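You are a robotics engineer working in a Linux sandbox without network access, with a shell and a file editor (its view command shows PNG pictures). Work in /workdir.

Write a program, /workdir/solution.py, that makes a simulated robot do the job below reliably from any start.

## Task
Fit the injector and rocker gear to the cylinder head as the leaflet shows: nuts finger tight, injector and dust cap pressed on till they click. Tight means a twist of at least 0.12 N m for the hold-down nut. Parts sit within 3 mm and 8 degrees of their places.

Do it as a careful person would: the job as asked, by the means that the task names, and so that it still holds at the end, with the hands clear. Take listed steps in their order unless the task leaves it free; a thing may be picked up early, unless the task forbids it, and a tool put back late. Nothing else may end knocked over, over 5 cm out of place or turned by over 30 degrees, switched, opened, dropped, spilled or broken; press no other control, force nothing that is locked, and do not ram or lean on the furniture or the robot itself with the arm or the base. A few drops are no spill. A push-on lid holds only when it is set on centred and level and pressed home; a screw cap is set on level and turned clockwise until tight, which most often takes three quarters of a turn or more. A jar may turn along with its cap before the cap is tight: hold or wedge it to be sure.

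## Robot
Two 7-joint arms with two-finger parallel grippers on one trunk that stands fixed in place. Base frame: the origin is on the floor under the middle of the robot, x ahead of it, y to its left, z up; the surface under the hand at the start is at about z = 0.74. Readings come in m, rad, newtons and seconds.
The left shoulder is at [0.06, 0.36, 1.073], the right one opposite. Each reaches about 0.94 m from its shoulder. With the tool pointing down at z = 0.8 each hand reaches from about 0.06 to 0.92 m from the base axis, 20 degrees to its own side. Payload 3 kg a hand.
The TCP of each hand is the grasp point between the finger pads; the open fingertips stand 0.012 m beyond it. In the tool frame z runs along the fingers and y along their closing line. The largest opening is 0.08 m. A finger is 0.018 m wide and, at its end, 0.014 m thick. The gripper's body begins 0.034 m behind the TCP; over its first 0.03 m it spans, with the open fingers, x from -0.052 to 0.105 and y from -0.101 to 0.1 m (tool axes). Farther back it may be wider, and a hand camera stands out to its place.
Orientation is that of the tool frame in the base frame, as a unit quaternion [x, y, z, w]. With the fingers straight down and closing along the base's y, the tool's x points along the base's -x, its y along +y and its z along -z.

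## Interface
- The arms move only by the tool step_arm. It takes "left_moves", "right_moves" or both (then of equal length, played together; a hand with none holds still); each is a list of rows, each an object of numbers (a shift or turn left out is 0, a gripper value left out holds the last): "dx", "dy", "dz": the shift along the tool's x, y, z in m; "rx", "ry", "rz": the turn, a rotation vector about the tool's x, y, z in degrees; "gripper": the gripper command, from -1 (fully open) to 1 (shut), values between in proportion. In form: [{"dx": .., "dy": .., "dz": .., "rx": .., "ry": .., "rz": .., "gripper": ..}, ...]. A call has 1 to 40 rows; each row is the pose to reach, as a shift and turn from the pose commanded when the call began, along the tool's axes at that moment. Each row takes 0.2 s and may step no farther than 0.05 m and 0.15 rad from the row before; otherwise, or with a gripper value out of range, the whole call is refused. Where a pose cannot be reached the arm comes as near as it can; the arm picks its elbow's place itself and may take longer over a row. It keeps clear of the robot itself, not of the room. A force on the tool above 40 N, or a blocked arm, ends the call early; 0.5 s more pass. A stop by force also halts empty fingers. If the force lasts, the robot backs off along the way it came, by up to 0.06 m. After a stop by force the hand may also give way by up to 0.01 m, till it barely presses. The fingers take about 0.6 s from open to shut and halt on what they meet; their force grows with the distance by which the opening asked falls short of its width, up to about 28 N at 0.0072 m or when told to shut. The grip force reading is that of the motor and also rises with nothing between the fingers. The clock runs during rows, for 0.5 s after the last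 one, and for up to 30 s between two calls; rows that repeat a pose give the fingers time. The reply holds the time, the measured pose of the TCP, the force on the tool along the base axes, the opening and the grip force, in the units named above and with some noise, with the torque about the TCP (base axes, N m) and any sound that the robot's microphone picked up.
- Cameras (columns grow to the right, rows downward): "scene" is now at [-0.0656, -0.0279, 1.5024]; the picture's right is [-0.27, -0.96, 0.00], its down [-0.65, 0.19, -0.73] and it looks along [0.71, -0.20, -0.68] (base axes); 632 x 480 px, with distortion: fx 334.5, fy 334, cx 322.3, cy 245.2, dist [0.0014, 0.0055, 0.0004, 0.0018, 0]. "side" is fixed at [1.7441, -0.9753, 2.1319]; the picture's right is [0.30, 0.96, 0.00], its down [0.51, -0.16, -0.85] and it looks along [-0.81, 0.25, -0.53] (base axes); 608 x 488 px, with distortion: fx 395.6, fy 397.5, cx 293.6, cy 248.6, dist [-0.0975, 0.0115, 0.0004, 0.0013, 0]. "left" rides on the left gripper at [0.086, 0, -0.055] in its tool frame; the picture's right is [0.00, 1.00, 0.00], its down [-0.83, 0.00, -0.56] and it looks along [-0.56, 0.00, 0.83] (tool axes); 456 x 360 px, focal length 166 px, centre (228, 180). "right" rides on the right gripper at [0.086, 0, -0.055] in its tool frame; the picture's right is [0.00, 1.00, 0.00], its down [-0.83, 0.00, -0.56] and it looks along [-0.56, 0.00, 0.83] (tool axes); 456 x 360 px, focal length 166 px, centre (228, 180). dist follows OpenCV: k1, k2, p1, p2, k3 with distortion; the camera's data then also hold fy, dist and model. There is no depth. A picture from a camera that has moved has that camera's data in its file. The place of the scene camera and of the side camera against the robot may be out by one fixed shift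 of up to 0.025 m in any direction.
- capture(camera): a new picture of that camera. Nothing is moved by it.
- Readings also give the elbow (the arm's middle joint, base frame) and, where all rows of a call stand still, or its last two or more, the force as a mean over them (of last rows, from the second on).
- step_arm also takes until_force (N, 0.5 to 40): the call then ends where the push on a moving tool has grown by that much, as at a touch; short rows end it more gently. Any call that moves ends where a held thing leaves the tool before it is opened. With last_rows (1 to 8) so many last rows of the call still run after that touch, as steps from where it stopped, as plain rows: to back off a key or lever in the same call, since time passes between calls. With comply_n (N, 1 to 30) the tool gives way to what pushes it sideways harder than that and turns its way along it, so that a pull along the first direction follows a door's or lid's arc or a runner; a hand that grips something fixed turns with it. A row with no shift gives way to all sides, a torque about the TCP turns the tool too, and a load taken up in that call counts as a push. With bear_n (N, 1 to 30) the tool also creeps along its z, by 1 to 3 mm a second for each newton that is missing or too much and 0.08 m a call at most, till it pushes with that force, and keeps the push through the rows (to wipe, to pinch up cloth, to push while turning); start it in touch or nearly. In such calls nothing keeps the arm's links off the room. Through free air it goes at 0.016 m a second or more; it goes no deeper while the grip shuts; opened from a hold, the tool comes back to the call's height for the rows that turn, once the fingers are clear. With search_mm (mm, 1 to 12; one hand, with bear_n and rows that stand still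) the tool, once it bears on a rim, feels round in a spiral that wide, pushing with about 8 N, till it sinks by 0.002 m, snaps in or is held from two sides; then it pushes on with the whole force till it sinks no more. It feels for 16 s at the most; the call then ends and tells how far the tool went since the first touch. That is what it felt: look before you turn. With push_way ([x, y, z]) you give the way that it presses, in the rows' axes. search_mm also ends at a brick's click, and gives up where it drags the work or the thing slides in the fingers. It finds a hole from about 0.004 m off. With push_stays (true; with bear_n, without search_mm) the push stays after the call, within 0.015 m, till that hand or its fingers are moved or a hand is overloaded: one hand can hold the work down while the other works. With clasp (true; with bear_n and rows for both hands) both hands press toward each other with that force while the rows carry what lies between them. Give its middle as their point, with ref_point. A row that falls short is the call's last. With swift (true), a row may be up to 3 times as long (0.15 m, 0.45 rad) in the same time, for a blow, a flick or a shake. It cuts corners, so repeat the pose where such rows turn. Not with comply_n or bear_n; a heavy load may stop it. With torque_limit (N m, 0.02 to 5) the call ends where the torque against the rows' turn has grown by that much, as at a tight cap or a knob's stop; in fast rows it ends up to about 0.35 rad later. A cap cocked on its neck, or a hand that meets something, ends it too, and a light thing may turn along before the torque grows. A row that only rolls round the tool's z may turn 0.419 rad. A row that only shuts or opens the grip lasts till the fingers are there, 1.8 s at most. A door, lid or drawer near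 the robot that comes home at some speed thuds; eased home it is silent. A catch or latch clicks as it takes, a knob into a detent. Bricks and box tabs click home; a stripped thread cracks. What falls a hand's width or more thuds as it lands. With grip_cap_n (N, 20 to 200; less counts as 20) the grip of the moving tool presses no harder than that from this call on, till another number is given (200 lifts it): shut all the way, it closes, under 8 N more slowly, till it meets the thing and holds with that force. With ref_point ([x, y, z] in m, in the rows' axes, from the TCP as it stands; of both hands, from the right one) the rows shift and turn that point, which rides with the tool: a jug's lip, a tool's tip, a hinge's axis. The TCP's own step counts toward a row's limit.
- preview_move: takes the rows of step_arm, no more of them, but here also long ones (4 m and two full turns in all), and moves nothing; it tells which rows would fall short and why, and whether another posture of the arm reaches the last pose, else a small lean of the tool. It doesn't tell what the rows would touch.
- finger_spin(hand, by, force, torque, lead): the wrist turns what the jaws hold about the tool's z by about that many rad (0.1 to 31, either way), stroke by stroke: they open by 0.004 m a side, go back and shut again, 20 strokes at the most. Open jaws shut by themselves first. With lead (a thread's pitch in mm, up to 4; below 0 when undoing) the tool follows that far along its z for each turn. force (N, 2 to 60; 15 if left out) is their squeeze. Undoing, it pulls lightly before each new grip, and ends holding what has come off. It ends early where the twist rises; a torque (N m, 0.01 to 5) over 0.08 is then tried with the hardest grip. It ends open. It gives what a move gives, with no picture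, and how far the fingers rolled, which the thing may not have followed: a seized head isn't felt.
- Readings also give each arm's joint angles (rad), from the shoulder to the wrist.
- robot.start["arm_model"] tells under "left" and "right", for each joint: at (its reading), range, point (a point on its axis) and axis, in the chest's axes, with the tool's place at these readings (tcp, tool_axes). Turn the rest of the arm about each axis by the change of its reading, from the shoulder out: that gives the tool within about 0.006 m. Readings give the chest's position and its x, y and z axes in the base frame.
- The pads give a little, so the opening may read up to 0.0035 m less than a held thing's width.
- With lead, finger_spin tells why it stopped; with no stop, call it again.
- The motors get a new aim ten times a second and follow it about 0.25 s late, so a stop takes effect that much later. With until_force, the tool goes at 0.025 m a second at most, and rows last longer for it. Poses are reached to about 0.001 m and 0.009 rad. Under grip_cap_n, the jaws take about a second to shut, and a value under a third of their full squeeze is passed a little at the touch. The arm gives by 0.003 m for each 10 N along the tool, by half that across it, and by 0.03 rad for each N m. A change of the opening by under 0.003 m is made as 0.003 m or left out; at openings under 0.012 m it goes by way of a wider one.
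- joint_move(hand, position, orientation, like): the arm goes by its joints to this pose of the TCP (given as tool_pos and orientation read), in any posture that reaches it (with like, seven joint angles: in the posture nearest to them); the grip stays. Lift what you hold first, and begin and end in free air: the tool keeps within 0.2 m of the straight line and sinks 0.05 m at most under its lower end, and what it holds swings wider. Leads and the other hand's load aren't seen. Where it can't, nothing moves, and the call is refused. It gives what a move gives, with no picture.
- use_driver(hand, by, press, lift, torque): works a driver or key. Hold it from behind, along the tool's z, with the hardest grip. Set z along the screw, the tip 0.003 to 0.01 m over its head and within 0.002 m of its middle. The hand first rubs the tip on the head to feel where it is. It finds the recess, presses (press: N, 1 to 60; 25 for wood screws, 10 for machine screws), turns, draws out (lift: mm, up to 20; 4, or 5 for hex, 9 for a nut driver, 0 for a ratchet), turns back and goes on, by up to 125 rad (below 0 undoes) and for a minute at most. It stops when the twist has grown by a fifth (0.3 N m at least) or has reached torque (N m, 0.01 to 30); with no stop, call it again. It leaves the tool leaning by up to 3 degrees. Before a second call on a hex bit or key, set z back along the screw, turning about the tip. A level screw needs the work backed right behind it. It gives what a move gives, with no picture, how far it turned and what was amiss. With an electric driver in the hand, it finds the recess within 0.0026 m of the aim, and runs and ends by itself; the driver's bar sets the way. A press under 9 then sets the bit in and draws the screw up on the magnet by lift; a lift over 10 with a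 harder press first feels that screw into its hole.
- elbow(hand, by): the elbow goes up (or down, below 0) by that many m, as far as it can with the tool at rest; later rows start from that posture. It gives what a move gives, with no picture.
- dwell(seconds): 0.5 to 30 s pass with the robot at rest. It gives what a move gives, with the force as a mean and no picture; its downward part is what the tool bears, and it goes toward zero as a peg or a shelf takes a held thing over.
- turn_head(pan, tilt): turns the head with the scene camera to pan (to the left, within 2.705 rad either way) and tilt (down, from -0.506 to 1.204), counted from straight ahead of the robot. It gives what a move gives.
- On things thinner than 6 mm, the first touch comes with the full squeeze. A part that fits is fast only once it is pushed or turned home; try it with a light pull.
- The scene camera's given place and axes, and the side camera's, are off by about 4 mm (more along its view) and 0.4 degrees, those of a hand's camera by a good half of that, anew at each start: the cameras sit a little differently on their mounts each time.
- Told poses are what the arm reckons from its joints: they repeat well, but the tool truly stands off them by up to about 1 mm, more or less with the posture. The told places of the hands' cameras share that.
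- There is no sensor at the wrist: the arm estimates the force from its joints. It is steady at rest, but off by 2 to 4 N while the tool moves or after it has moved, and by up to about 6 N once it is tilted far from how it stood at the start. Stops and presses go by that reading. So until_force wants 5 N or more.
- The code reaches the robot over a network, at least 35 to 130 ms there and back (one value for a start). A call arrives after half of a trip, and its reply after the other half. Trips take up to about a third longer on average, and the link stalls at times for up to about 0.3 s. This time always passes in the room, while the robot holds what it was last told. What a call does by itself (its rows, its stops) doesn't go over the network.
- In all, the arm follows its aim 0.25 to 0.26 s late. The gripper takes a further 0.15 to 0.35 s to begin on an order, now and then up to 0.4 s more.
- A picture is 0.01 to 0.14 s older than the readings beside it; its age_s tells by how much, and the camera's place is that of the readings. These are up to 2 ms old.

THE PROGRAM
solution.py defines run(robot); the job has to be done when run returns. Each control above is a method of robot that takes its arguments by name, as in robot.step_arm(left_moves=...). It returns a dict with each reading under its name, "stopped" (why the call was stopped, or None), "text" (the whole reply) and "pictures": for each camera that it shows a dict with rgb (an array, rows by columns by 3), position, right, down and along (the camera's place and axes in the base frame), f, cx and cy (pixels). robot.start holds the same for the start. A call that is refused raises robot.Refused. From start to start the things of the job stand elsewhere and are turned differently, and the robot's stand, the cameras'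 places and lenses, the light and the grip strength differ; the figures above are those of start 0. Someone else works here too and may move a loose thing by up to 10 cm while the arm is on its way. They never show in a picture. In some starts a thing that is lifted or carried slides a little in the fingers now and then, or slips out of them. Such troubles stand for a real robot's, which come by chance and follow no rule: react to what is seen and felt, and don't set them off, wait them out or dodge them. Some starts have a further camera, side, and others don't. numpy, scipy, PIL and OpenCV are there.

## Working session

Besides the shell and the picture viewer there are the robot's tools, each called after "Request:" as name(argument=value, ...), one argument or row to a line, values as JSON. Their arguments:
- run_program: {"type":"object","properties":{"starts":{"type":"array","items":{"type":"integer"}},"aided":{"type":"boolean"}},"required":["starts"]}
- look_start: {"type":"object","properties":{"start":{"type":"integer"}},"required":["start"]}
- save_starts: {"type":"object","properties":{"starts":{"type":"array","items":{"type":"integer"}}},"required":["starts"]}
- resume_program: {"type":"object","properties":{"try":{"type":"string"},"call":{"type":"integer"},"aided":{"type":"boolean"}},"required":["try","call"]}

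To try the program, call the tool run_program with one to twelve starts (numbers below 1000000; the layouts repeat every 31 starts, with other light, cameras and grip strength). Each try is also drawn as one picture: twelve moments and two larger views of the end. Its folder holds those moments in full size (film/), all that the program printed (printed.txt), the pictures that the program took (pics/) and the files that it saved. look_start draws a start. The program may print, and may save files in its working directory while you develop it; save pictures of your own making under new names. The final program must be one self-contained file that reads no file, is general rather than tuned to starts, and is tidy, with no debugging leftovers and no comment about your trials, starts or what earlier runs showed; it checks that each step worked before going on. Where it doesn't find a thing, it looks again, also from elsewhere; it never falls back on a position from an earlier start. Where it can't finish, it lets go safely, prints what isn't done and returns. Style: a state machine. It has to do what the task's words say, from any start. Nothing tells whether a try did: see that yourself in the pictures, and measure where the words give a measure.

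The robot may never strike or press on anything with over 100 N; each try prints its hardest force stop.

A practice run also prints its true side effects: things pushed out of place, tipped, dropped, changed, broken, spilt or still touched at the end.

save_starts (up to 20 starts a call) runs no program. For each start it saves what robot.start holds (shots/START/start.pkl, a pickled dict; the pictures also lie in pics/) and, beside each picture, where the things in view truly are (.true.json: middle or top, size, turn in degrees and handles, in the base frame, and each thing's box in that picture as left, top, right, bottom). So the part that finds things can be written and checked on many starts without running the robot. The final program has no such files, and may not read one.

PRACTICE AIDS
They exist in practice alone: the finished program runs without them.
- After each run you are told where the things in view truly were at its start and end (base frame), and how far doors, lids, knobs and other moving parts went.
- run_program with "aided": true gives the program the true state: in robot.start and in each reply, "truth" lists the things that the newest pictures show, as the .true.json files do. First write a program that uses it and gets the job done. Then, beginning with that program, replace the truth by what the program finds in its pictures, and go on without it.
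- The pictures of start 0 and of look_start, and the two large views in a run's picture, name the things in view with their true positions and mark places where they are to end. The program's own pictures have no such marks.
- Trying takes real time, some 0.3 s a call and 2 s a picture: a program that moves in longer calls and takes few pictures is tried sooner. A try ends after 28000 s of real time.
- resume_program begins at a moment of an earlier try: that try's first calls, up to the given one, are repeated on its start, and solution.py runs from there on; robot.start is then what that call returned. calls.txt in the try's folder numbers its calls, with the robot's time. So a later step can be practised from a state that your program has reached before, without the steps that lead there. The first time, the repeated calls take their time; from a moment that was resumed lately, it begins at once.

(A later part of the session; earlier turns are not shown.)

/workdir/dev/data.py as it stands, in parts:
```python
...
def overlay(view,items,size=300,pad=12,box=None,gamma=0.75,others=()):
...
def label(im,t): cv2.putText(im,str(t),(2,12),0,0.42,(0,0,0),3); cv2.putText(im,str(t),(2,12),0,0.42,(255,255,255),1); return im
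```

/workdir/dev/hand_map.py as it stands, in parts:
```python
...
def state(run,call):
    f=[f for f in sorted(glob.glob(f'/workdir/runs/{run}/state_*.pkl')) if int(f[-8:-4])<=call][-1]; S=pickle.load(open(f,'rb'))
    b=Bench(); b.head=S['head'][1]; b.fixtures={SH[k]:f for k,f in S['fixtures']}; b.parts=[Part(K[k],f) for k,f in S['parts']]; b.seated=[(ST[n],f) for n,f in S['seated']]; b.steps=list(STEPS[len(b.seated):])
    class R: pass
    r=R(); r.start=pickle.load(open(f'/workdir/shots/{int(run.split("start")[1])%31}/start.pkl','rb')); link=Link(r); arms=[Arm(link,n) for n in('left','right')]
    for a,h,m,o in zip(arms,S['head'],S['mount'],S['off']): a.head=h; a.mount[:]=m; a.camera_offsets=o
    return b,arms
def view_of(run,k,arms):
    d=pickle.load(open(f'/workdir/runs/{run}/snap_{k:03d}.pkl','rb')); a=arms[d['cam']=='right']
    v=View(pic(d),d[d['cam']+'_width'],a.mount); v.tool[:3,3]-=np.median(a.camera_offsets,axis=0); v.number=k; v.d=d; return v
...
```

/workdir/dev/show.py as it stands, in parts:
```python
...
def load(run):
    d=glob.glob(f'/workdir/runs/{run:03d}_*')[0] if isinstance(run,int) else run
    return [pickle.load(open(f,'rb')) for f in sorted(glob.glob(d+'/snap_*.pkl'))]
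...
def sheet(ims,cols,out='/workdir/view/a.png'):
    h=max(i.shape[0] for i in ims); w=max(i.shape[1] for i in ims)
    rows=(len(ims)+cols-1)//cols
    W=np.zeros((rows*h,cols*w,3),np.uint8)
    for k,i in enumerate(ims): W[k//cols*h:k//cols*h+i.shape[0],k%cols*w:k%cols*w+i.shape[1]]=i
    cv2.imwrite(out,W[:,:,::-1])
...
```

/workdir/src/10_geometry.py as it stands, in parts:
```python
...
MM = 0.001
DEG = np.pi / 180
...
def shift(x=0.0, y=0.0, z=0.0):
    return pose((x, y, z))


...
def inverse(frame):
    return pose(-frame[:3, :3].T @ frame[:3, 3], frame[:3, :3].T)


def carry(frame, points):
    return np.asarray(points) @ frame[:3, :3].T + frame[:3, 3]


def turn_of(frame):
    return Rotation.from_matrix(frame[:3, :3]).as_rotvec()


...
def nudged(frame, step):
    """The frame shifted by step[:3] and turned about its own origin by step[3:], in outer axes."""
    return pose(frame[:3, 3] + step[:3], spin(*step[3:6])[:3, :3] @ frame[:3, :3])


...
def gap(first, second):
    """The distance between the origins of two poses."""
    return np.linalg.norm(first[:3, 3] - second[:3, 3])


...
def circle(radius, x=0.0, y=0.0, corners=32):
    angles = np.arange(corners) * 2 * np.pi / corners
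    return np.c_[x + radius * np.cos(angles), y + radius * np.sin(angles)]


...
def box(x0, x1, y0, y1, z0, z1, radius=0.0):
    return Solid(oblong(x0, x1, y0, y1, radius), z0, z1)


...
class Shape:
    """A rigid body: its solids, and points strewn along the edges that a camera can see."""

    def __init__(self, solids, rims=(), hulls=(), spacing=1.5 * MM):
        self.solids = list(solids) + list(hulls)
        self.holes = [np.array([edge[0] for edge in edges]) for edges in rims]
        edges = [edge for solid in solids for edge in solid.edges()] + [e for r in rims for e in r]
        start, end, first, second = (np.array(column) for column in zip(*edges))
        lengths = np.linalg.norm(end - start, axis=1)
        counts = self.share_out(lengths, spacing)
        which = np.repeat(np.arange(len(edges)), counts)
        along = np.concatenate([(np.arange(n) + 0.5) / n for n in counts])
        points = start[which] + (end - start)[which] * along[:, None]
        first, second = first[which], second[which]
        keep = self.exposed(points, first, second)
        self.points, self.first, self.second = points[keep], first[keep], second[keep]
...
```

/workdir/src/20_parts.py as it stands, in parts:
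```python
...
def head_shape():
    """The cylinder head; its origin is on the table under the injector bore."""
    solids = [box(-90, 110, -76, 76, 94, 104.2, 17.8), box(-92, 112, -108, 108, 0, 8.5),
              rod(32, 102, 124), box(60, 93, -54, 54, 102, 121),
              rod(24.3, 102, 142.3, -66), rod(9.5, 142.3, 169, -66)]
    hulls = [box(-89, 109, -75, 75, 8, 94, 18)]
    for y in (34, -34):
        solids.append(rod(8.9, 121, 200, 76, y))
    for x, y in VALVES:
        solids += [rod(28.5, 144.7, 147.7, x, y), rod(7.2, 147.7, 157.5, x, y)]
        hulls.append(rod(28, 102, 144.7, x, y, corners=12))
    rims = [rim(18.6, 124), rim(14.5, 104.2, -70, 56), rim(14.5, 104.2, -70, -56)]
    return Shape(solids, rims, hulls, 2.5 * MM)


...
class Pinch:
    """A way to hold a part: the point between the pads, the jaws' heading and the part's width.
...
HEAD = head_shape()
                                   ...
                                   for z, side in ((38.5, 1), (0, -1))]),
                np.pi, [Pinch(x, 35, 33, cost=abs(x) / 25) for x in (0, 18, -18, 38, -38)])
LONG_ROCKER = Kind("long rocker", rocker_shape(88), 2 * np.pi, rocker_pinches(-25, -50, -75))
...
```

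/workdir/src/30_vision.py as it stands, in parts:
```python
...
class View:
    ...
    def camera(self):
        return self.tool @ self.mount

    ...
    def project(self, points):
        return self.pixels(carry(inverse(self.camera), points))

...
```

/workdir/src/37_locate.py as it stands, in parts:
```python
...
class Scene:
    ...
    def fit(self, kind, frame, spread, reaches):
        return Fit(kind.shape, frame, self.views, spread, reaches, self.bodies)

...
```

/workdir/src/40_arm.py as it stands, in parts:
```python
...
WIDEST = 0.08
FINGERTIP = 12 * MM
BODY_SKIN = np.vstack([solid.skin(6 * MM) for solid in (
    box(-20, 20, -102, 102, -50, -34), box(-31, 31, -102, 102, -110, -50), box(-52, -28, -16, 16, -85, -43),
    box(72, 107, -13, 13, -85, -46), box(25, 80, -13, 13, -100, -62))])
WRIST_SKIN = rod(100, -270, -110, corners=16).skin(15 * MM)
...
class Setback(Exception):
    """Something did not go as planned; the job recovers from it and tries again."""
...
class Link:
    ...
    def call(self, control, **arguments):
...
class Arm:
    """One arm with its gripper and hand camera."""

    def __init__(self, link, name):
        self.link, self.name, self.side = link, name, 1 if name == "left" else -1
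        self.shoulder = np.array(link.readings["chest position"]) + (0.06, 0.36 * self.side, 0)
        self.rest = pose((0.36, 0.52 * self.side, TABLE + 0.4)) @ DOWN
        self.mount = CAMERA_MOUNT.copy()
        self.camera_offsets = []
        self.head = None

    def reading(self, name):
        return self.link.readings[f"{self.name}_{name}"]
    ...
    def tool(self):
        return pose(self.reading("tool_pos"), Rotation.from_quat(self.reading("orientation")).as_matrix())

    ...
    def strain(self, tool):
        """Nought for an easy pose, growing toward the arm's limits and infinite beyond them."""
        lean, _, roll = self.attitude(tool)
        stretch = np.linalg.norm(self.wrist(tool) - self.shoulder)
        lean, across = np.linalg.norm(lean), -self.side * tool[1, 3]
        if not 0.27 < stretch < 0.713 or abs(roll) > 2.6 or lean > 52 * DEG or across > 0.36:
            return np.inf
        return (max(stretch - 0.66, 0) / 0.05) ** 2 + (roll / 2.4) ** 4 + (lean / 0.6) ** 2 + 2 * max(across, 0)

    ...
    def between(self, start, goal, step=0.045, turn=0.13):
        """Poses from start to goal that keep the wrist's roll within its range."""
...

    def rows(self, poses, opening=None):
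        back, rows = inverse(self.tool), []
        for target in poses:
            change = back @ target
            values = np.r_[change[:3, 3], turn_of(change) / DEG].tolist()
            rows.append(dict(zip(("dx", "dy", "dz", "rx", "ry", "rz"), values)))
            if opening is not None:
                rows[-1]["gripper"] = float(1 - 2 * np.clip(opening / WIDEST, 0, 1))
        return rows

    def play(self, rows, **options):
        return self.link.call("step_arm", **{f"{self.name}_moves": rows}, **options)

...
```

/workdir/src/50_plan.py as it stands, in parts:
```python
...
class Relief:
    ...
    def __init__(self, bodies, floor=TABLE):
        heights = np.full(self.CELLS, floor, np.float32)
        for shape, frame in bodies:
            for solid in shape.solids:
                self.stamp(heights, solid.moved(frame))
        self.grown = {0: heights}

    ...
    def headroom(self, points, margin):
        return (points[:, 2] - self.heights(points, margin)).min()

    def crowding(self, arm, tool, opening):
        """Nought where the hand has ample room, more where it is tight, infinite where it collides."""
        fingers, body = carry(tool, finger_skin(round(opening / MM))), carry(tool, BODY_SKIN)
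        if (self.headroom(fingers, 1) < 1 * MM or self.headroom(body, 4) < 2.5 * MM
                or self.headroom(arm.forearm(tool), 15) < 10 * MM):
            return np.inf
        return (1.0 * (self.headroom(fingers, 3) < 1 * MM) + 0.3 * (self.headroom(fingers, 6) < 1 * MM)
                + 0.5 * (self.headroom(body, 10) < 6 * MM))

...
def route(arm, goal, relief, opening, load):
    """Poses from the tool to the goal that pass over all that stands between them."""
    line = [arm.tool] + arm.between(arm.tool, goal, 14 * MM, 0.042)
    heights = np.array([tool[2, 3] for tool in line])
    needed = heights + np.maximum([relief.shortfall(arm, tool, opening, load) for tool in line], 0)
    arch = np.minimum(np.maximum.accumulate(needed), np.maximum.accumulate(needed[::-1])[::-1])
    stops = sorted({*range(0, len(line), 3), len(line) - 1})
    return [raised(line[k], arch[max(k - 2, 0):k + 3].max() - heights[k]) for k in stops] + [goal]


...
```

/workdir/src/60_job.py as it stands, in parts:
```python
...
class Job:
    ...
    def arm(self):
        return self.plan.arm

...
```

```bash
cd /workdir && grep -n -A14 -m1 "== insert \[injector" runs/014_start5/all.txt | cut -c1-230; grep -A40 -m1 "== insert \[clamp nut" runs/014_start5/all.txt | cut -c1-260 | sed 's/ q=.*//' | head -44
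```

```text
93:== insert [injector] #159 t=276 cpu=57 pic 45 held [  0.6   0.6 132.3][ -0.4 179.6  -0.4]
94-  #160 t=280 step_a l n=18 {'until_force': 9} pos=[640.6 -10.8 912.6] F=[0.9, 1.3, -1.6] w=19.0 h=0.9 
95-== press [injector] #160 t=280 cpu=57 pic 45
96-  #161 t=284 step_a l n=15 {'bear_n': 30} pos=[640.1 -10.4 911.1] F=[-7.6, 4.5, 24.9] w=19.0 h=-0.6 heard: snap
97-== release [injector] #161 t=284 cpu=57 pic 45
98-  #162 t=286 step_a l n=1  pos=[640.1 -10.4 911.1] F=[1.0, 0.3, 2.4] w=25.2  
99-    #163 t=287.2 l n=5 last=[-0.1, 0.0, -60.7, -0.0, -0.0, -0.0, 0] pos=[640.3 -10.9 958.4] F=[-0.6, -0.1, -1.1] w=25.2 q=[-1.808, -0.838, 2.117, 1.548, 0.75, 1.199, -1.134]
100-    #164 t=288.0 l n=1 last=[0.6, -0.1, -13.4, -0.3, -0.5, 0.0, 0] pos=[640.1 -10.6 971.1] F=[1.0, 0.7, -1.4] w=25.2 q=[-1.796, -0.817, 2.101, 1.555, 0.744, 1.203, -1.134]
101-== check [injector] #164 t=288 cpu=57 pic 45
102-  see_head head v[45] sup 0.68 moved [ 0.4  0.2 -0.1][-0.  0.  0.] at [639.8  -9.6 739.4] lean 0 
103-  check injector v[45] sup 0.59 moved [ 0.1 -0.1  0.1][-0.1 -0.5  1.4] at [639.8  -9.7 779.5] lean 1 err [-0.3  1.  -0.5] true tilt 0 yaw -120.0
104-== choose [clamp] #166 t=289 cpu=57 pic 46
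105-== inspect [clamp] #166 t=289 cpu=58 pic 46 plan left cost 1.4 pitch -4 x -35 depth 1.5 open 29 seat True lean 4
106-    #167 t=293.6 l n=13 last=[365.8, 164.5, 138.7, -0.3, -3.8, -7.9, 0.3] pos=[700.6 385.8 830.9] F=[0.1, 0.2, -0.1] w=29.2 q=[-2.37, -0.913, 2.201, 1.803, 0.998, 0.949, -1.798]
107-    #170 t=296.1 l n=4 last=[49.9, 0.2, 50.0, -0.2, -0.3, -0.1, 0.3] pos=[682.5 428.2 778. ] F=[-0.4, 0.4, 0.7] w=29.2 q=[-2.473, -0.965, 2.283, 1.833, 1.084, 0.864, -1.93]
== insert [clamp nut] #227 t=349 cpu=60 pic 57 held [-0.5  0.3 15.2][  0.5 179.7  -0.2]
  #228 t=350 step_a l n=3 {'until_force': 9} pos=[573.2  -9.8 918.5] F=[1.5, 0.8, 6.4] w=14.3 h=9.9 
== tighten [clamp nut] #228 t=350 cpu=60 pic 57
  #229 t=390 finger l n=0 {'by': 12, 'torque': 0.2} pos=[573.9  -9.8 915.9] F=[0.3, 0.6, -0.3] w=24.8 h=7.3 fingers rolled: 12.008 | strokes: 5
    #230 t=394.9 l n=20 last=[-0.6, -0.4, 0.3, -0.1, -0.7, -147.5, 0] pos=[573.5  -9.7 915.1] F=[-0.5, 0.7, -1.0] w=24.8
    #231 t=395.7 l n=1 last=[0.3, -0.1, -0.5, -0.1, -0.1, -0.3, 0] pos=[573.1  -9.7 916.3] F=[0.0, 1.1, -0.9] w=24.8
    #232 t=396.6 l n=1 last=[-0.1, -0.1, 0.7, -0.1, -0.1, 0.2, 0] pos=[573.3  -9.8 915.3] F=[1.4, 1.1, -0.1] w=24.8
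  #233 t=438 finger l n=0 {'by': 12, 'torque': 0.2} pos=[575.2  -9.5 911.7] F=[-1.5, 0.5, 0.7] w=27.5 h=3.1 fingers rolled: 12.008 | strokes: 5
    #234 t=443.1 l n=20 last=[-1.9, -0.8, -1.1, 0.2, -0.2, -148.0, 0] pos=[572.3 -10.5 912.9] F=[0.5, -0.8, 0.8] w=27.5
    #235 t=443.9 l n=1 last=[-0.9, 0.7, 0.1, -0.0, -0.2, 0.1, 0] pos=[573.1  -9.4 912.8] F=[0.0, -0.3, 0.1] w=27.5
    #236 t=444.6 l n=1 last=[-0.1, -0.4, 0.0, -0.0, -0.2, 0.1, 0] pos=[574.1  -9.4 913. ] F=[-0.5, 0.0, -0.2] w=27.5
  #237 t=486 finger l n=0 {'by': 12, 'torque': 0.2} pos=[573.8  -9.6 909. ] F=[2.1, -1.1, 0.0] w=27.5 h=0.4 fingers rolled: 12.008 | strokes: 5
    #238 t=490.2 l n=20 last=[-0.6, -0.1, -0.9, 0.8, 0.4, -148.1, 0] pos=[573.2 -10.4 910.4] F=[-0.7, 1.1, 0.2] w=27.5
    #239 t=490.9 l n=1 last=[0.0, 0.6, 0.5, 0.2, -0.3, 0.2, 0] pos=[573.1 -10.5 909.3] F=[0.1, 0.3, 0.4] w=27.5
    #240 t=491.7 l n=1 last=[-0.1, 0.7, -0.6, -0.3, 0.2, -0.3, 0] pos=[573.1  -9.4 910.3] F=[0.2, -0.3, 0.4] w=27.5
  #241 t=515 finger l n=0 {'by': 12, 'torque': 0.2} pos=[573.9 -10.4 909.5] F=[-0.8, -0.2, 0.5] w=24.5 h=0.9 fingers rolled: 1.99 | strokes: 4 | stopped: the twist at the wrist rose to the torque asked for
== release [clamp nut] #241 t=515 cpu=60 pic 57
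  #242 t=516 step_a l n=1  pos=[573.9 -10.4 909.5] F=[-0.9, -0.3, 0.5] w=20.4  
    #243 t=517.5 l n=3 last=[0.1, -0.0, -32.5, -0.0, -0.0, 0.0, 0] pos=[573.8 -10.2 941.7] F=[0.0, -1.0, -0.7] w=20.4
== check [clamp nut] #243 t=518 cpu=60 pic 57
  see_head head v[57] sup 0.68 moved [ 0.3  0.2 -0.1][-0.   0.   0.1] at [639.8  -9.5 739.4] lean 0 
  check nut v[57] sup 0.70 moved [0.1 0.  0.7][  0.1   0.2 -17.3] at [573.8  -9.4 894.1] lean 0 err [-0.2  0.6  0.4] true tilt 0 yaw 132.0
== choose [left bridge] #245 t=519 cpu=60 pic 58
== inspect [left bridge] #245 t=519 cpu=61 pic 58 plan right cost 1.7 pitch -4 x -10 depth 4.0 open 27 seat True lean 4
    #246 t=524.2 l n=17 last=[563.8, -98.5, -196.4, 0.2, -0.1, -78.0, 0] pos=[ 359.9  519.8 1141.3] F=[-1.0, -0.2, 1.2] w=20.4
    #247 t=528.2 r n=12 last=[-125.5, 208.8, 305.6, -1.2, -3.8, -32.5, 0.3] pos=[ 485.4 -310.6  835. ] F=[-0.9, 0.7, 0.3] w=26.9
    #250 t=530.7 r n=4 last=[50.0, -0.2, 50.0, 0.1, 0.2, -0.3, 0.3] pos=[ 446.4 -335.7  780.9] F=[0.6, 1.3, 0.0] w=26.9
  follow d=0.4 bridge v[58, 59] sup 0.57 moved [ 1.  -1.5  0.2][ 0.  -0.   0.3] at [ 454.8 -329.9  740.2] lean 0 err [-0.2  0.1  0.3] true tilt 0 yaw -57.0
== pick [left bridge] #252 t=532 cpu=62 pic 60
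    #253 t=532.7 r n=1 last=[0.4, 0.5, -0.4, -0.3, -0.2, 0.0, 0] pos=[ 445.5 -335.8  780.8] F=[0.0, 0.4, -0.2] w=26.9
    #254 t=533.4 r n=1 last=[-0.5, -0.1, -0.2, 0.1, 0.2, -0.0, 0] pos=[ 446.7 -336.   781.9] F=[-0.6, 0.4, 0.9] w=26.9
    #255 t=534.2 r n=1 last=[0.5, 0.7, 0.8, 0.2, 0.2, -0.0, 0] pos=[ 445.7 -335.6  780.6] F=[0.6, 0.7, 0.2] w=26.9
  #256 t=536 step_a r n=6 {'until_force': 12} pos=[ 445.8 -335.4  755.5] F=[-1.3, 1.5, -1.1] w=26.9  
    #257 t=536.7 r n=1 last=[0.0, -0.3, 0.3, -0.2, -0.1, -0.0, 0] pos=[ 445.8 -335.5  755.2] F=[-1.0, 0.8, -0.9] w=26.9
    #258 t=537.4 r n=1 last=[-0.0, -0.2, 0.0, 0.2, 0.2, -0.0, 0] pos=[ 445.8 -335.1  755.2] F=[-0.4, 1.9, -1.4] w=26.9
    #259 t=538.2 r n=1 last=[0.2, -0.5, 0.0, -0.2, -0.1, 0.1, 0] pos=[ 446.  -336.6  755.1] F=[0.0, 1.4, -0.4] w=26.9
  #260 t=539 step_a r n=1  pos=[ 445.9 -337.   755. ] F=[-0.4, 1.2, -0.3] w=14.6  
    #261 t=540.5 r n=3 last=[-2.2, 0.1, -29.9, -0.0, -0.0, -0.0, 0] pos=[ 446.4 -336.5  784.4] F=[-0.3, 0.0, 0.1] w=14.6
  see_held bridge v[60] sup 0.53 moved [-0.7 -0.4  0.1][ 0.  -0.5 -0.6] at [ 456.  -329.5  769.8] lean 0 err [-0.   0.4 -0.1] true tilt 0 yaw -57.0
== align [left bridge] #263 t=542 cpu=62 pic 61
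    #264 t=545.4 r n=16 last=[-346.6, 211.6, -110.3, 2.3, 0.3, 33.4, 0] pos=[615.2  25.5 921.7] F=[0.0, 1.2, -1.1] w=14.6
```

```bash
cd /workdir && grep "^== " runs/014_start5/log.txt | awk '{print $2,$3,$4,$5,$6,$7,$8}' | head -40; ls -la --time-style=full-iso runs/014_start5/snap_000.pkl runs/014_start5/log.txt; tail -3 runs/014_start5/log.txt
```

```text
survey [injector] #0 t=0 cpu=0 pic 0
calibrate [injector] #32 t=40 cpu=6 pic 10
find_parts [injector] #64 t=99 cpu=24 pic 20
choose [injector] #131 t=247 cpu=56 pic 40
inspect [injector] #131 t=247 cpu=56 pic 40
pick [injector] #137 t=254 cpu=56 pic 42
align [injector] #148 t=266 cpu=56 pic 43
insert [injector] #159 t=276 cpu=57 pic 45
press [injector] #160 t=280 cpu=57 pic 45
release [injector] #161 t=284 cpu=57 pic 45
check [injector] #164 t=288 cpu=57 pic 45
choose [clamp] #166 t=289 cpu=57 pic 46
inspect [clamp] #166 t=289 cpu=58 pic 46
pick [clamp] #172 t=297 cpu=58 pic 48
align [clamp] #183 t=307 cpu=58 pic 49
insert [clamp] #194 t=318 cpu=59 pic 51
release [clamp] #195 t=320 cpu=59 pic 51
check [clamp] #197 t=323 cpu=59 pic 51
choose [clamp nut] #199 t=324 cpu=59 pic
inspect [clamp nut] #199 t=324 cpu=59 pic
pick [clamp nut] #205 t=330 cpu=59 pic
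align [clamp nut] #216 t=340 cpu=59 pic
insert [clamp nut] #227 t=349 cpu=60 pic
tighten [clamp nut] #228 t=350 cpu=60 pic
release [clamp nut] #241 t=515 cpu=60 pic
check [clamp nut] #243 t=518 cpu=60 pic
choose [left bridge] #245 t=519 cpu=60 pic
inspect [left bridge] #245 t=519 cpu=61 pic
pick [left bridge] #252 t=532 cpu=62 pic
align [left bridge] #263 t=542 cpu=62 pic
insert [left bridge] #274 t=552 cpu=62 pic
release [left bridge] #275 t=554 cpu=62 pic
check [left bridge] #277 t=556 cpu=62 pic
choose [right bridge] #279 t=558 cpu=62 pic
inspect [right bridge] #279 t=558 cpu=64 pic
pick [right bridge] #285 t=566 cpu=64 pic
align [right bridge] #296 t=576 cpu=64 pic
insert [right bridge] #318 t=596 cpu=65 pic
release [right bridge] #319 t=597 cpu=65 pic
check [right bridge] #321 t=600 cpu=65 pic
-rw-r--r-- 1 agent agent  48703 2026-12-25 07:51:31.966468833 +0000 runs/014_start5/log.txt
-rw-r--r-- 1 agent agent 495910 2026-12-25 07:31:07.097555487 +0000 runs/014_start5/snap_000.pkl
  #719 t=1466 step_a r n=1  pos=[ 361.3 -520.2 1141.1] F=[-0.5, 1.4, -0.4] w=23.5  stops so far: 1, the hardest at 40 N
  #720 t=1468 step_a l n=3  pos=[ 359.9  520.1 1140.5] F=[-1.0, 0.4, -0.9] w=79.6  stops so far: 1, the hardest at 40 N
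  #721 t=1469 step_a r n=3  pos=[ 359.7 -520.1 1139.4] F=[0.7, 2.0, -0.6] w=23.5  stops so far: 1, the hardest at 40 N
```

```bash
cd /workdir && cat dev/ortho.py | head -30; cat dev/show.py | head -30; python3 - <<'E'
import pickle,glob
d=pickle.load(open('/workdir/runs/014_start5/snap_057.pkl','rb'))
print([ (t['name'], t.get('size')) for t in d['truth']])
print(d['truth'][0])
E
```

```text
exec(open('/workdir/dev/measure.py').read())
def ortho(view,frame,xr,yr,res=0.1,gamma=0.7,grid=10):
    """picture resampled on the x-y plane of frame (mm)"""
    xs=np.arange(xr[0],xr[1],res); ys=np.arange(yr[1],yr[0],-res)
    X,Y=np.meshgrid(xs,ys); P=carry(frame,np.stack([X,Y,0*X],-1)*MM)
    px=view.project(P).astype(np.float32)
    im=cv2.remap(view.rgb,px,None,cv2.INTER_CUBIC); im=(255*(np.clip(im,0,255)/255)**gamma).astype(np.uint8)
    for x in range(int(np.ceil(xr[0]/grid))*grid,int(xr[1]),grid):
        for y in range(int(np.ceil(yr[0]/grid))*grid,int(yr[1]),grid):
            q=(int((x-xr[0])/res),int((yr[1]-y)/res)); cv2.circle(im,q,3 if (x or y) else 5,(255,0,0) if (x and y) else (0,255,0),-1)
    return im
H0=pickle.load(open('/workdir/dev/head0.pkl','rb')); MO={h:m for s,h,d,m,f in H0 if s==0}
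def V(run,i):
    d=load(run)[i]; return mkview(d,MO[d['cam']].copy())
def tool_of(d,h): return pose(d[h+'_tool_pos'],Rotation.from_quat(d[h+'_orientation']).as_matrix())
import pickle,glob,cv2,numpy as np,sys
def load(run):
    d=glob.glob(f'/workdir/runs/{run:03d}_*')[0] if isinstance(run,int) else run
    return [pickle.load(open(f,'rb')) for f in sorted(glob.glob(d+'/snap_*.pkl'))]
def pic(d): return d['pictures'][d['cam']]
def sheet(ims,cols,out='/workdir/view/a.png'):
    h=max(i.shape[0] for i in ims); w=max(i.shape[1] for i in ims)
    rows=(len(ims)+cols-1)//cols
    W=np.zeros((rows*h,cols*w,3),np.uint8)
    for k,i in enumerate(ims): W[k//cols*h:k//cols*h+i.shape[0],k%cols*w:k%cols*w+i.shape[1]]=i
    cv2.imwrite(out,W[:,:,::-1])
def zoom(im,box,s,flip=True,gamma=1.0):
    x0,y0,x1,y1=box
    c=im[y0:y1,x0:x1]
    if flip: c=c[::-1,::-1]
    c=cv2.resize(np.ascontiguousarray(c),None,fx=s,fy=s,interpolation=cv2.INTER_CUBIC)
    if gamma!=1: c=(255*(c/255.)**gamma).astype(np.uint8)
    return c
[('injector clamp', [0.035, 0.096, 0.012]), ('valve bridge', [0.015, 0.068, 0.014]), ('long rocker arm', [0.033, 0.137, 0.03]), ('valve bridge', [0.015, 0.068, 0.014]), ('short rocker arm', [0.033, 0.113, 0.03]), ('rocker pedestal', [0.104, 0.033, 0.043]), ('new injector', [0.027, 0.027, 0.158]), ('dust cap', [0.018, 0.018, 0.015]), ('hold-down nut', [0.02, 0.02, 0.013]), ('hold-down nut', [0.02, 0.02, 0.013]), ('hold-down nut', [0.02, 0.02, 0.013]), ('head kit board', [0.2, 0.19, 0.096]), ('head kit board', [0.23, 0.2, 0.018]), ('leaflet', [0.42, 0.193, 0.265])]
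{'name': 'injector clamp', 'centre': [0.609, -0.01, 0.888], 'size': [0.035, 0.096, 0.012], 'yaw': -90.0, 'tilt': 0, 'foot_top_z': [0.882, 0.894]}
```

```bash
cd /workdir && cat > /tmp/v.py <<'E'
exec(open('/workdir/dev/hand_map.py').read())
run='014_start5'
b,arms=state(run,131)
ims=[]
for k in (10,12,15,17):
    v=view_of(run,k,arms)
    ims.append(overlay(v,[(HEAD,b.head)],size=480,pad=10))
sheet(ims,2)
E
python3 /tmp/v.py
```

```text
(no output)
```

View /workdir/view/a.png

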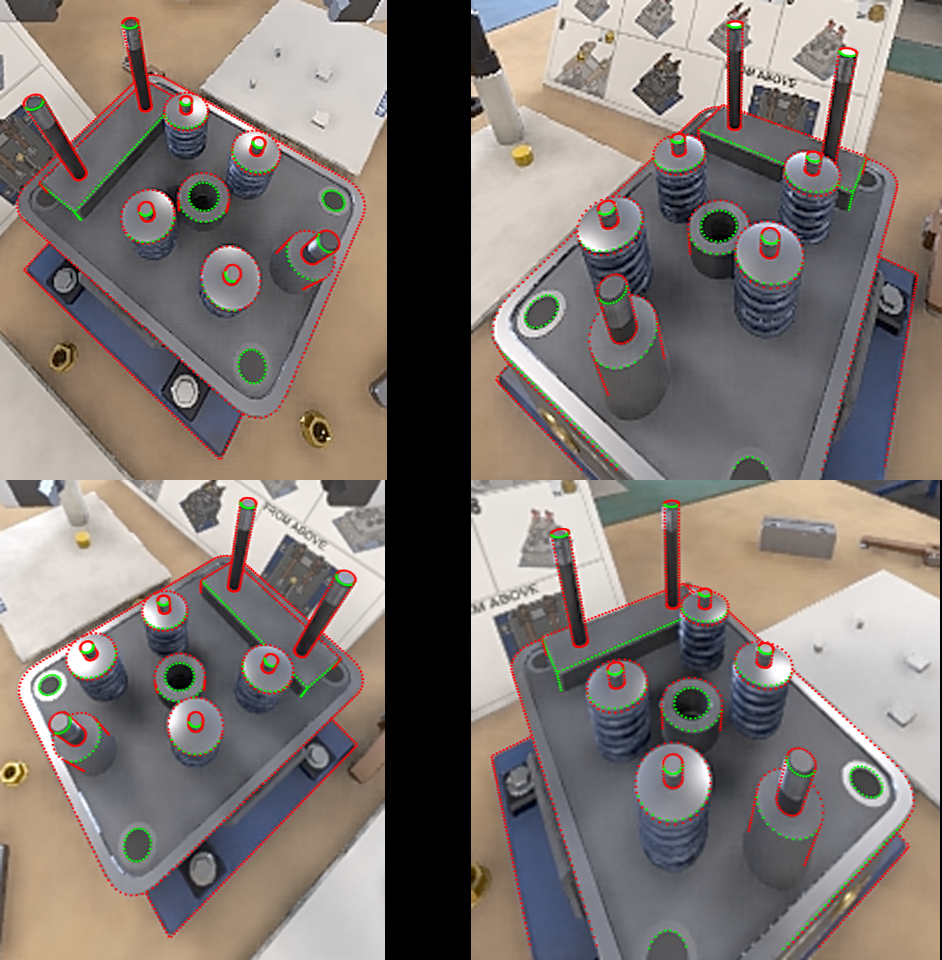

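```bash
cd /workdir && cat > /tmp/v.py <<'E'
exec(open('/workdir/dev/hand_map.py').read())
def ortho(view,frame,xr,yr,res=0.5,gamma=0.7,grid=20):
    xs=np.arange(xr[0],xr[1],res); ys=np.arange(yr[1],yr[0],-res)
    X,Y=np.meshgrid(xs,ys); P=carry(frame,np.stack([X,Y,0*X],-1)*MM)
    px=view.project(P).astype(np.float32)
    im=cv2.remap(view.rgb,px,None,cv2.INTER_CUBIC); im=(255*(np.clip(im,0,255)/255)**gamma).astype(np.uint8)
    for x in range(int(np.ceil(xr[0]/grid))*grid,int(xr[1]),grid):
        for y in range(int(np.ceil(yr[0]/grid))*grid,int(yr[1]),grid):
            q=(int((x-xr[0])/res),int((yr[1]-y)/res)); cv2.circle(im,q,1 if (x or y) else 3,(255,0,0) if (x and y) else (0,255,0),-1)
    return im
run='014_start5'
b,arms=state(run,131)
ims=[]
for z in (16,26):
  for k in (10,15):
    v=view_of(run,k,arms)
    ims.append(label(ortho(v,b.head@shift(z=z*MM),(-110,130),(55,125),0.4) if k==10 else ortho(v,b.head@shift(z=z*MM),(-110,130),(-125,-55),0.4),f'{k} z{z}'))
sheet(ims,2)
E
python3 /tmp/v.py
```

```text
(no output)
```

View /workdir/view/a.png

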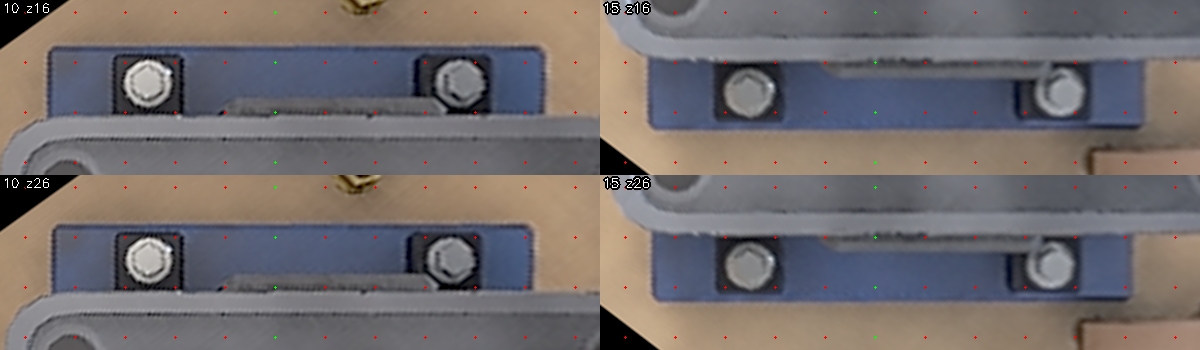

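```bash
cd /workdir && python3 - <<'E'
import re
def sub(path, a, b, n=1):
    s=open(path).read(); assert a in s, (path,a); open(path,'w').write(s.replace(a,b,n))
g='src/10_geometry.py'
sub(g,'''    """A rigid body: its solids, and points strewn along the edges that a camera can see."""

    def __init__(self, solids, rims=(), hulls=(), spacing=1.5 * MM):
        self.solids = list(solids) + list(hulls)
''','''    """A rigid body: its solids, and points strewn along the edges that a camera can see.

    Hulls are solids whose edges do not show, and guards are room that the hands keep out of."""

    def __init__(self, solids, rims=(), hulls=(), spacing=1.5 * MM, guards=()):
        self.solids, self.guards = list(solids) + list(hulls), list(guards)
''')
p='src/20_parts.py'
sub(p,'''    return Shape(solids, rims, hulls, 2.5 * MM)''','''    guards = [box(-90, 110, -76, 76, 0, 104), box(-25, 70, -82, 82, 0, 80),
              box(-64, -36, -104, 104, 0, 32), box(56, 84, -104, 104, 0, 32)]
    return Shape(solids, rims, hulls, 2.5 * MM, guards)''')
sub(p,'''[Pinch(x, 35, 33, cost=abs(x) / 25) for x in (0, 18, -18, 38, -38)])''','''[Pinch(x, 35, 33, cost=abs(x) / 8) for x in (0, 10, -10, 18, -18)])''')
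q='src/50_plan.py'
sub(q,'''            for solid in shape.solids:
                self.stamp''','''            for solid in shape.solids + shape.guards:
                self.stamp''')
sub(q,'''        if (self.headroom(fingers, 1) < 1 * MM or self.headroom(body, 4) < 2.5 * MM''','''        if (self.headroom(fingers, 1) < 1.4 * MM or self.headroom(body, 4) < 2.5 * MM''')
a='src/40_arm.py'
s=open(a).read()
s=s[:s.index('    def rows(self')]+'''    def play(self, poses, opening=None, **options):
        """Plays one row for each pose, and tells why the arm stopped early, if it did."""
        back, rows = inverse(self.aim), []
        for target in poses:
            change = back @ target
            values = np.r_[change[:3, 3], turn_of(change) / DEG].tolist()
            rows.append(dict(zip(("dx", "dy", "dz", "rx", "ry", "rz"), values)))
            if opening is not None:
                rows[-1]["gripper"] = float(1 - 2 * np.clip(opening / WIDEST, 0, 1))
        stopped = self.link.call("step_arm", **{f"{self.name}_moves": rows}, **options)["stopped"]
        self.aim = poses[-1] if self.is_at(poses[-1], 2.5 * MM) and not stopped else self.tool
        return stopped

    def move(self, *goals, opening=None, step=0.045):
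        """Moves through free air."""
        legs = zip((self.aim,) + goals, goals)
        poses = [target for start, goal in legs for target in self.between(start, goal, step)]
        for first in range(0, len(poses), 20):
            chunk = poses[first:first + 20]
            stopped = self.play(chunk, opening)
            if not stopped and not self.is_at(chunk[-1], 2.5 * MM):
                stopped = self.play(self.between(self.aim, chunk[-1], step)[:20])
            if stopped or not self.is_at(chunk[-1], 8 * MM if chunk[-1] is poses[-1] else 25 * MM):
                raise Setback(f"the {self.name} arm did not get there ({stopped or 'it fell short'})")

    def is_at(self, goal, within):
        return gap(self.tool, goal) < within and np.linalg.norm(turn_of(inverse(goal) @ self.tool)) < 14 * within

    def settle(self, goal):
        """Moves to a goal in free air, and works off most of what the arm lags."""
        self.move(goal, step=0.02)
        for _ in range(2):
            if not self.is_at(goal, 0.55 * MM):
                lag = np.r_[self.tool[:3, 3] - self.aim[:3, 3], turn_of(self.tool @ inverse(self.aim))]
                self.aim = nudged(self.aim, 0.6 * lag)
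                self.move(goal)

    def feel(self, goal, force=9):
        """Moves slowly toward the goal, until it is there or is stopped twice; tells whether it is there."""
        for _ in range(2):
            if not self.play(self.between(self.aim, goal, 5 * MM)[:40], until_force=force) \\
                    or self.is_at(goal, 1.5 * MM):
                break
        return self.is_at(goal, 2.5 * MM)

    def bear(self, force, rows, **options):
        """Presses straight down with that force."""
        self.play([self.aim] * rows, bear_n=force, push_way=(-self.tool[2, :3]).tolist(), **options)
        self.aim = self.tool

    def twirl(self, angle):
        """Turns a nut on by that angle. Tells how far the fingers rolled, and whether the nut is tight."""
        reply = self.link.call("finger_spin", hand=self.name, by=angle, force=15, torque=NUT_TWIST,
                               lead=THREAD_PITCH / MM)
        self.aim = self.tool
        return reply.get("fingers rolled", 0), "torque asked" in str(reply["stopped"])

    def grip(self, opening):
        self.play([self.aim], opening)
'''
s=s.replace('''        self.head = None
''','''        self.head, self.clarity = None, None
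        self.aim = self.tool
''').replace('''    """One arm with its gripper and hand camera."""
''','''    """One arm with its gripper and hand camera.

    Its aim is the pose last commanded, and its clarity the support that this camera gives to a true fit."""
''').replace("if not 0.27 < stretch","if not 0.24 < stretch").replace('''FINGERTIP = 12 * MM
''','''FINGERTIP = 12 * MM
THREAD_PITCH = 1.5 * MM
NUT_TWIST = 0.2
''')
open(a,'w').write(s)
sub(q,'''    line = [arm.tool] + arm.between(arm.tool, goal, 14 * MM, 0.042)''','''    line = [arm.aim] + arm.between(arm.aim, goal, 14 * MM, 0.042)''')
E
grep -n "fingers rolled" -r runs/014_start5/log.txt | tail -4 | cut -c1-250; python3 - <<'E'
import pickle
d=pickle.load(open('/workdir/runs/014_start5/snap_058.pkl','rb')); print(d.keys())
E
```

```text
358:  #631 t=1228 finger r n=0 {'by': 12, 'torque': 0.2} pos=[716.1 -43.8 943. ] F=[-0.7, 2.1, 1.1] w=27.5 h=3.4 stops so far: 1, the hardest at 40 N | fingers rolled: 12.008 | strokes: 6
362:  #635 t=1281 finger r n=0 {'by': 12, 'torque': 0.2} pos=[716.  -43.1 940.4] F=[0.5, 1.2, 0.4] w=26.5 h=0.8 stops so far: 1, the hardest at 40 N | fingers rolled: 12.008 | strokes: 6
366:  #639 t=1340 finger r n=0 {'by': 12, 'torque': 0.2} pos=[715.6 -43.5 939.7] F=[-0.1, 1.7, 0.0] w=27.2 h=0.1 stops so far: 1, the hardest at 40 N | fingers rolled: 12.008 | strokes: 7
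370:  #643 t=1368 finger r n=0 {'by': 12, 'torque': 0.2} pos=[716.4 -43.8 939.6] F=[-0.2, 1.6, 0.7] w=26.9 h=-0.0 stops so far: 1, the hardest at 40 N | fingers rolled: 1.396 | strokes: 4 | stopped: the twist at the wrist rose to the torque asked for
dict_keys(['stopped', 'text', 'time', 'left_tool_pos', 'left_orientation', 'left_wrist_force', 'left_ft_torque', 'left_width', 'left_grasp_force', 'left_joint angles', 'left_elbow', 'right_tool_pos', 'right_orientation', 'right_wrist_force', 'right_ft_torque', 'right_width', 'right_grasp_force', 'right_joint angles', 'right_elbow', 'chest position', 'chest axes', 'head pan, tilt', 'truth', 'pictures', "right joints allow a turn about the tool's z of", "left joints allow a turn about the tool's z of", 'left_mean force', 'right_mean force', 'taken', 'heard', 'fingers rolled', 'strokes', 'cam', 'tag', 'step'])
```

```bash
cd /workdir && grep "^  check" runs/014_start*/log.txt | cut -c1-190; grep -h "recognise" runs/014_start*/log.txt | awk '{for(i=1;i<=NF;i++) if($i=="sup") printf "%s:%s ", $2, $(i+1)}'; echo; grep -h "follow" runs/014_start*/log.txt | awk '{for(i=1;i<=NF;i++) if($i=="sup") printf "%s:%s(%s) ", $3, $(i+1), $2}'; echo; grep -h "see_held" runs/014_start*/log.txt | awk '{for(i=1;i<=NF;i++) if($i=="sup") printf "%s:%s ", $2, $(i+1)}'
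```

```text
runs/014_start0/log.txt:  check injector v[45] sup 0.59 moved [-0.   0.1 -0.7][ 0.1 -0.2 -1.8] at [ 640.  -209.9  778.5] lean 0 err [-0.1 -0.2 -1.5] true tilt 0 yaw -104.0
runs/014_start0/log.txt:  check clamp v[51] sup 0.65 moved [ 0.2 -0.1  0.5][0.7 0.  0.6] at [ 639.8 -210.   882.1] lean 1 err [ 0.  -0.4 -0.3] true tilt 0 yaw -90.0
runs/014_start0/log.txt:  check nut v[58] sup 0.74 moved [ 0.1 -0.1  0.8][  0.5  -0.4 -16.8] at [ 574.  -210.   894.2] lean 1 err [-0.1 -0.1  0.5] true tilt 0 yaw 72.0
runs/014_start0/log.txt:  check bridge v[64] sup 0.59 moved [0.2 0.3 0.1][-0.2 -0.4  0.4] at [ 628.  -175.4  892.7] lean 1 err [ 0.9  0.6 -0.2] true tilt 0 yaw 90.0
runs/014_start0/log.txt:  check bridge v[75] sup 0.64 moved [0.4 0.2 0.6][-0.2 -0.1 -0.4] at [ 652.6 -243.7  893. ] lean 0 err [-0.4 -0.7  0.1] true tilt 0 yaw 90.0
runs/014_start3/log.txt:  check injector v[45] sup 0.62 moved [-0.   0.1  0.4][ 0.  -0.5 -0.9] at [640.   -9.7 780.2] lean 1 err [-0.3  1.   0.2] true tilt 0 yaw -120.0
runs/014_start5/log.txt:  check injector v[45] sup 0.59 moved [ 0.1 -0.1  0.1][-0.1 -0.5  1.4] at [639.8  -9.7 779.5] lean 1 err [-0.3  1.  -0.5] true tilt 0 yaw -120.0
runs/014_start5/log.txt:  check clamp v[51] sup 0.60 moved [-0.  -0.1  0.9][ 0.5 -0.6 -0.2] at [639.3  -9.7 882.6] lean 1 err [-0.5  0.4 -0.1] true tilt 0 yaw -90.0
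runs/014_start5/log.txt:  check nut v[57] sup 0.70 moved [0.1 0.  0.7][  0.1   0.2 -17.3] at [573.8  -9.4 894.1] lean 0 err [-0.2  0.6  0.4] true tilt 0 yaw 132.0
runs/014_start5/log.txt:  check bridge v[63] sup 0.65 moved [ 0.1 -0.   0.2][-0.1 -0.5 -0.6] at [627.5  24.3 893. ] lean 1 err [0.4 0.3 0.1] true tilt 0 yaw -91.0
runs/014_start5/log.txt:  check bridge v[71] sup 0.53 moved [0.1 0.1 1. ][-0.2 -0.2 -0.3] at [651.5 -43.6 893.7] lean 0 err [0.5 0.4 0.8] true tilt 0 yaw -90.0
runs/014_start5/log.txt:  check pedestal v[94] sup 0.62 moved [-0.6  0.   1. ][ 0.3 -0.6  0.1] at [715.2 -10.2 862.7] lean 1 err [-0.7 -0.5  1.1] true tilt 0 yaw 90.0
runs/014_start5/log.txt:  check long rocker v[101] sup 0.53 moved [ 0.2  0.4 -0.2][-0.1  0.2 -0.2] at [716.   25.1 900.3] lean 0 err [-0.4  0.3  0.4] true tilt 0 yaw -90.0
runs/014_start5/log.txt:  check short rocker v[107] sup 0.65 moved [-0.2  0.4 -0.4][-0.7  0.2  0. ] at [715.3 -43.  900. ] lean 1 err [-0.2  0.2  0.1] true tilt 0 yaw -90.0
runs/014_start5/log.txt:  check nut v[118] sup 0.74 moved [0.2 0.2 0.9][  0.2  -0.1 -15.7] at [715.8  24.7 924.3] lean 0 err [-0.2  0.7  0.6] true tilt 0 yaw 74.0
runs/014_start5/log.txt:  check nut v[129] sup 0.55 moved [ 0.1  0.1 -0.3][ -0.3  -0.3 -12.5] at [715.8 -43.2 923.9] lean 1 err [-0.2  0.8  0.2] true tilt 0 yaw 134.0
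runs/014_start5/log.txt:  check dust cap v[142] sup 0.82 moved [-0.1 -0.1  1.1][ 0.1 -0.3 -6.9] at [639.7 -10.  926.8] lean 0 err [-0.3 -0.   0.1] true tilt 0 yaw 78.0
runs/014_start7/log.txt:  check injector v[45] sup 0.48 moved [-0.   0.1  0. ][-0.  -0.4  7.1] at [ 639.9 -110.8  779.4] lean 0 err [-0.1 -0.1 -0.6] true tilt 0 yaw -121.0
runs/014_start7/log.txt:  check clamp v[51] sup 0.50 moved [ 0.1 -0.2 -0.3][ 0.4  0.3 -0.3] at [ 639.6 -110.6  881.5] lean 0 err [-0.1 -0.5 -0.7] true tilt 0 yaw -90.0
runs/014_start7/log.txt:  check nut v[57] sup 0.42 moved [ 0.2  0.2 -1.4][ 0.1  0.1 -9.3] at [ 574.  -110.8  892.4] lean 0 err [-0.  -0.8 -1.3] true tilt 0 yaw 11.0
runs/014_start7/log.txt:  check bridge v[65] sup 0.20 moved [ 0.1 -0.2 -1.3][0.2 0.4 0.4] at [627.9 -76.  891. ] lean 1 err [ -8.2 212.  143.1] true tilt 0 yaw 171.0
runs/014_start7/log.txt:  check bridge v[86] sup 0.60 moved [-0.  -0.2  0.2][ 0.2 -0.2  0.3] at [ 652.4 -144.1  892.9] lean 0 err [ 0.4 -0.  -0. ] true tilt 0 yaw -89.0
pedestal:0.58 clamp:0.79 short:0.57 long:0.65 bridge:0.69 bridge:0.67 dust:0.62 nut:0.58 nut:0.63 nut:0.50 bridge:0.56 pedestal:0.44 clamp:0.37 short:0.56 long:0.61 bridge:0.51 bridge:0.55 dust:0.69 nut:0.66 nut:0.63 nut:0.62 clamp:0.39 pedestal:0.35 clamp:0.70 long:0.63 short:0.62 bridge:0.61 bridge:0.63 dust:0.66 nut:0.58 nut:0.55 nut:0.57 pedestal:0.48 pedestal:0.68 nut:0.37 dust:0.67 pedestal:0.58 clamp:0.66 long:0.58 short:0.51 bridge:0.63 bridge:0.55 dust:0.71 nut:0.50 nut:0.56 nut:0.54 pedestal:0.59 pedestal:0.58 pedestal:0.58 pedestal:0.59 pedestal:0.58 pedestal:0.53 
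injector:0.70(d=1.2) clamp:0.75(d=0.3) nut:0.66(d=0.2) bridge:0.63(d=0.3) bridge:0.72(d=0.4) bridge:0.61(d=0.3) injector:0.68(d=2.2) clamp:0.21(d=0.6) clamp:0.38(d=0.3) clamp:0.40(d=0.4) clamp:0.41(d=0.4) clamp:0.42(d=0.2) clamp:0.41(d=0.3) clamp:0.41(d=0.6) injector:0.68(d=2.9) clamp:0.64(d=0.4) nut:0.57(d=0.1) bridge:0.57(d=0.4) bridge:0.58(d=0.5) pedestal:0.58(d=0.7) pedestal:0.57(d=0.6) long:0.64(d=0.3) short:0.50(d=0.0) nut:0.54(d=0.4) nut:0.55(d=0.5) nut:0.50(d=0.5) nut:0.59(d=0.6) nut:0.62(d=2.6) dust:0.55(d=0.8) dust:0.62(d=1.0) dust:0.67(d=0.7) injector:0.65(d=2.0) clamp:0.62(d=0.2) nut:0.63(d=0.3) bridge:0.59(d=1.5) bridge:0.54(d=0.5) pedestal:0.69(d=0.9) 
injector:0.61 injector:0.65 injector:0.62 clamp:0.70 clamp:0.62 clamp:0.66 nut:0.74 nut:0.67 nut:0.66 nut:0.68 bridge:0.61 bridge:0.53 bridge:0.50 bridge:0.66 bridge:0.67 bridge:0.64 bridge:0.63 injector:0.53 injector:0.56 injector:0.56 injector:0.57 injector:0.57 injector:0.56 clamp:0.66 clamp:0.54 clamp:0.56 nut:0.65 nut:0.64 nut:0.67 bridge:0.53 bridge:0.56 bridge:0.55 bridge:0.56 bridge:0.41 bridge:0.34 bridge:0.36 bridge:0.34 pedestal:0.62 pedestal:0.46 pedestal:0.52 pedestal:0.52 long:0.62 long:0.51 long:0.52 long:0.52 short:0.60 short:0.58 short:0.57 nut:0.41 nut:0.43 nut:0.43 nut:0.50 nut:0.63 nut:0.77 nut:0.77 dust:0.67 dust:0.57 dust:0.71 dust:0.69 injector:0.56 injector:0.53 injector:0.52 clamp:0.63 clamp:0.53 clamp:0.51 nut:0.59 nut:0.66 nut:0.67 bridge:0.27 bridge:0.16 bridge:0.24 bridge:0.21 bridge:0.22 bridge:0.52 bridge:0.37 bridge:0.34 bridge:0.42 bridge:0.34 bridge:0.46 bridge:0.45 bridge:0.51 bridge:0.37 bridge:0.36 bridge:0.19 bridge:0.43 bridge:0.31 bridge:0.38 bridge:0.34 bridge:0.49 bridge:0.48 bridge:0.33 pedestal:0.36 
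```

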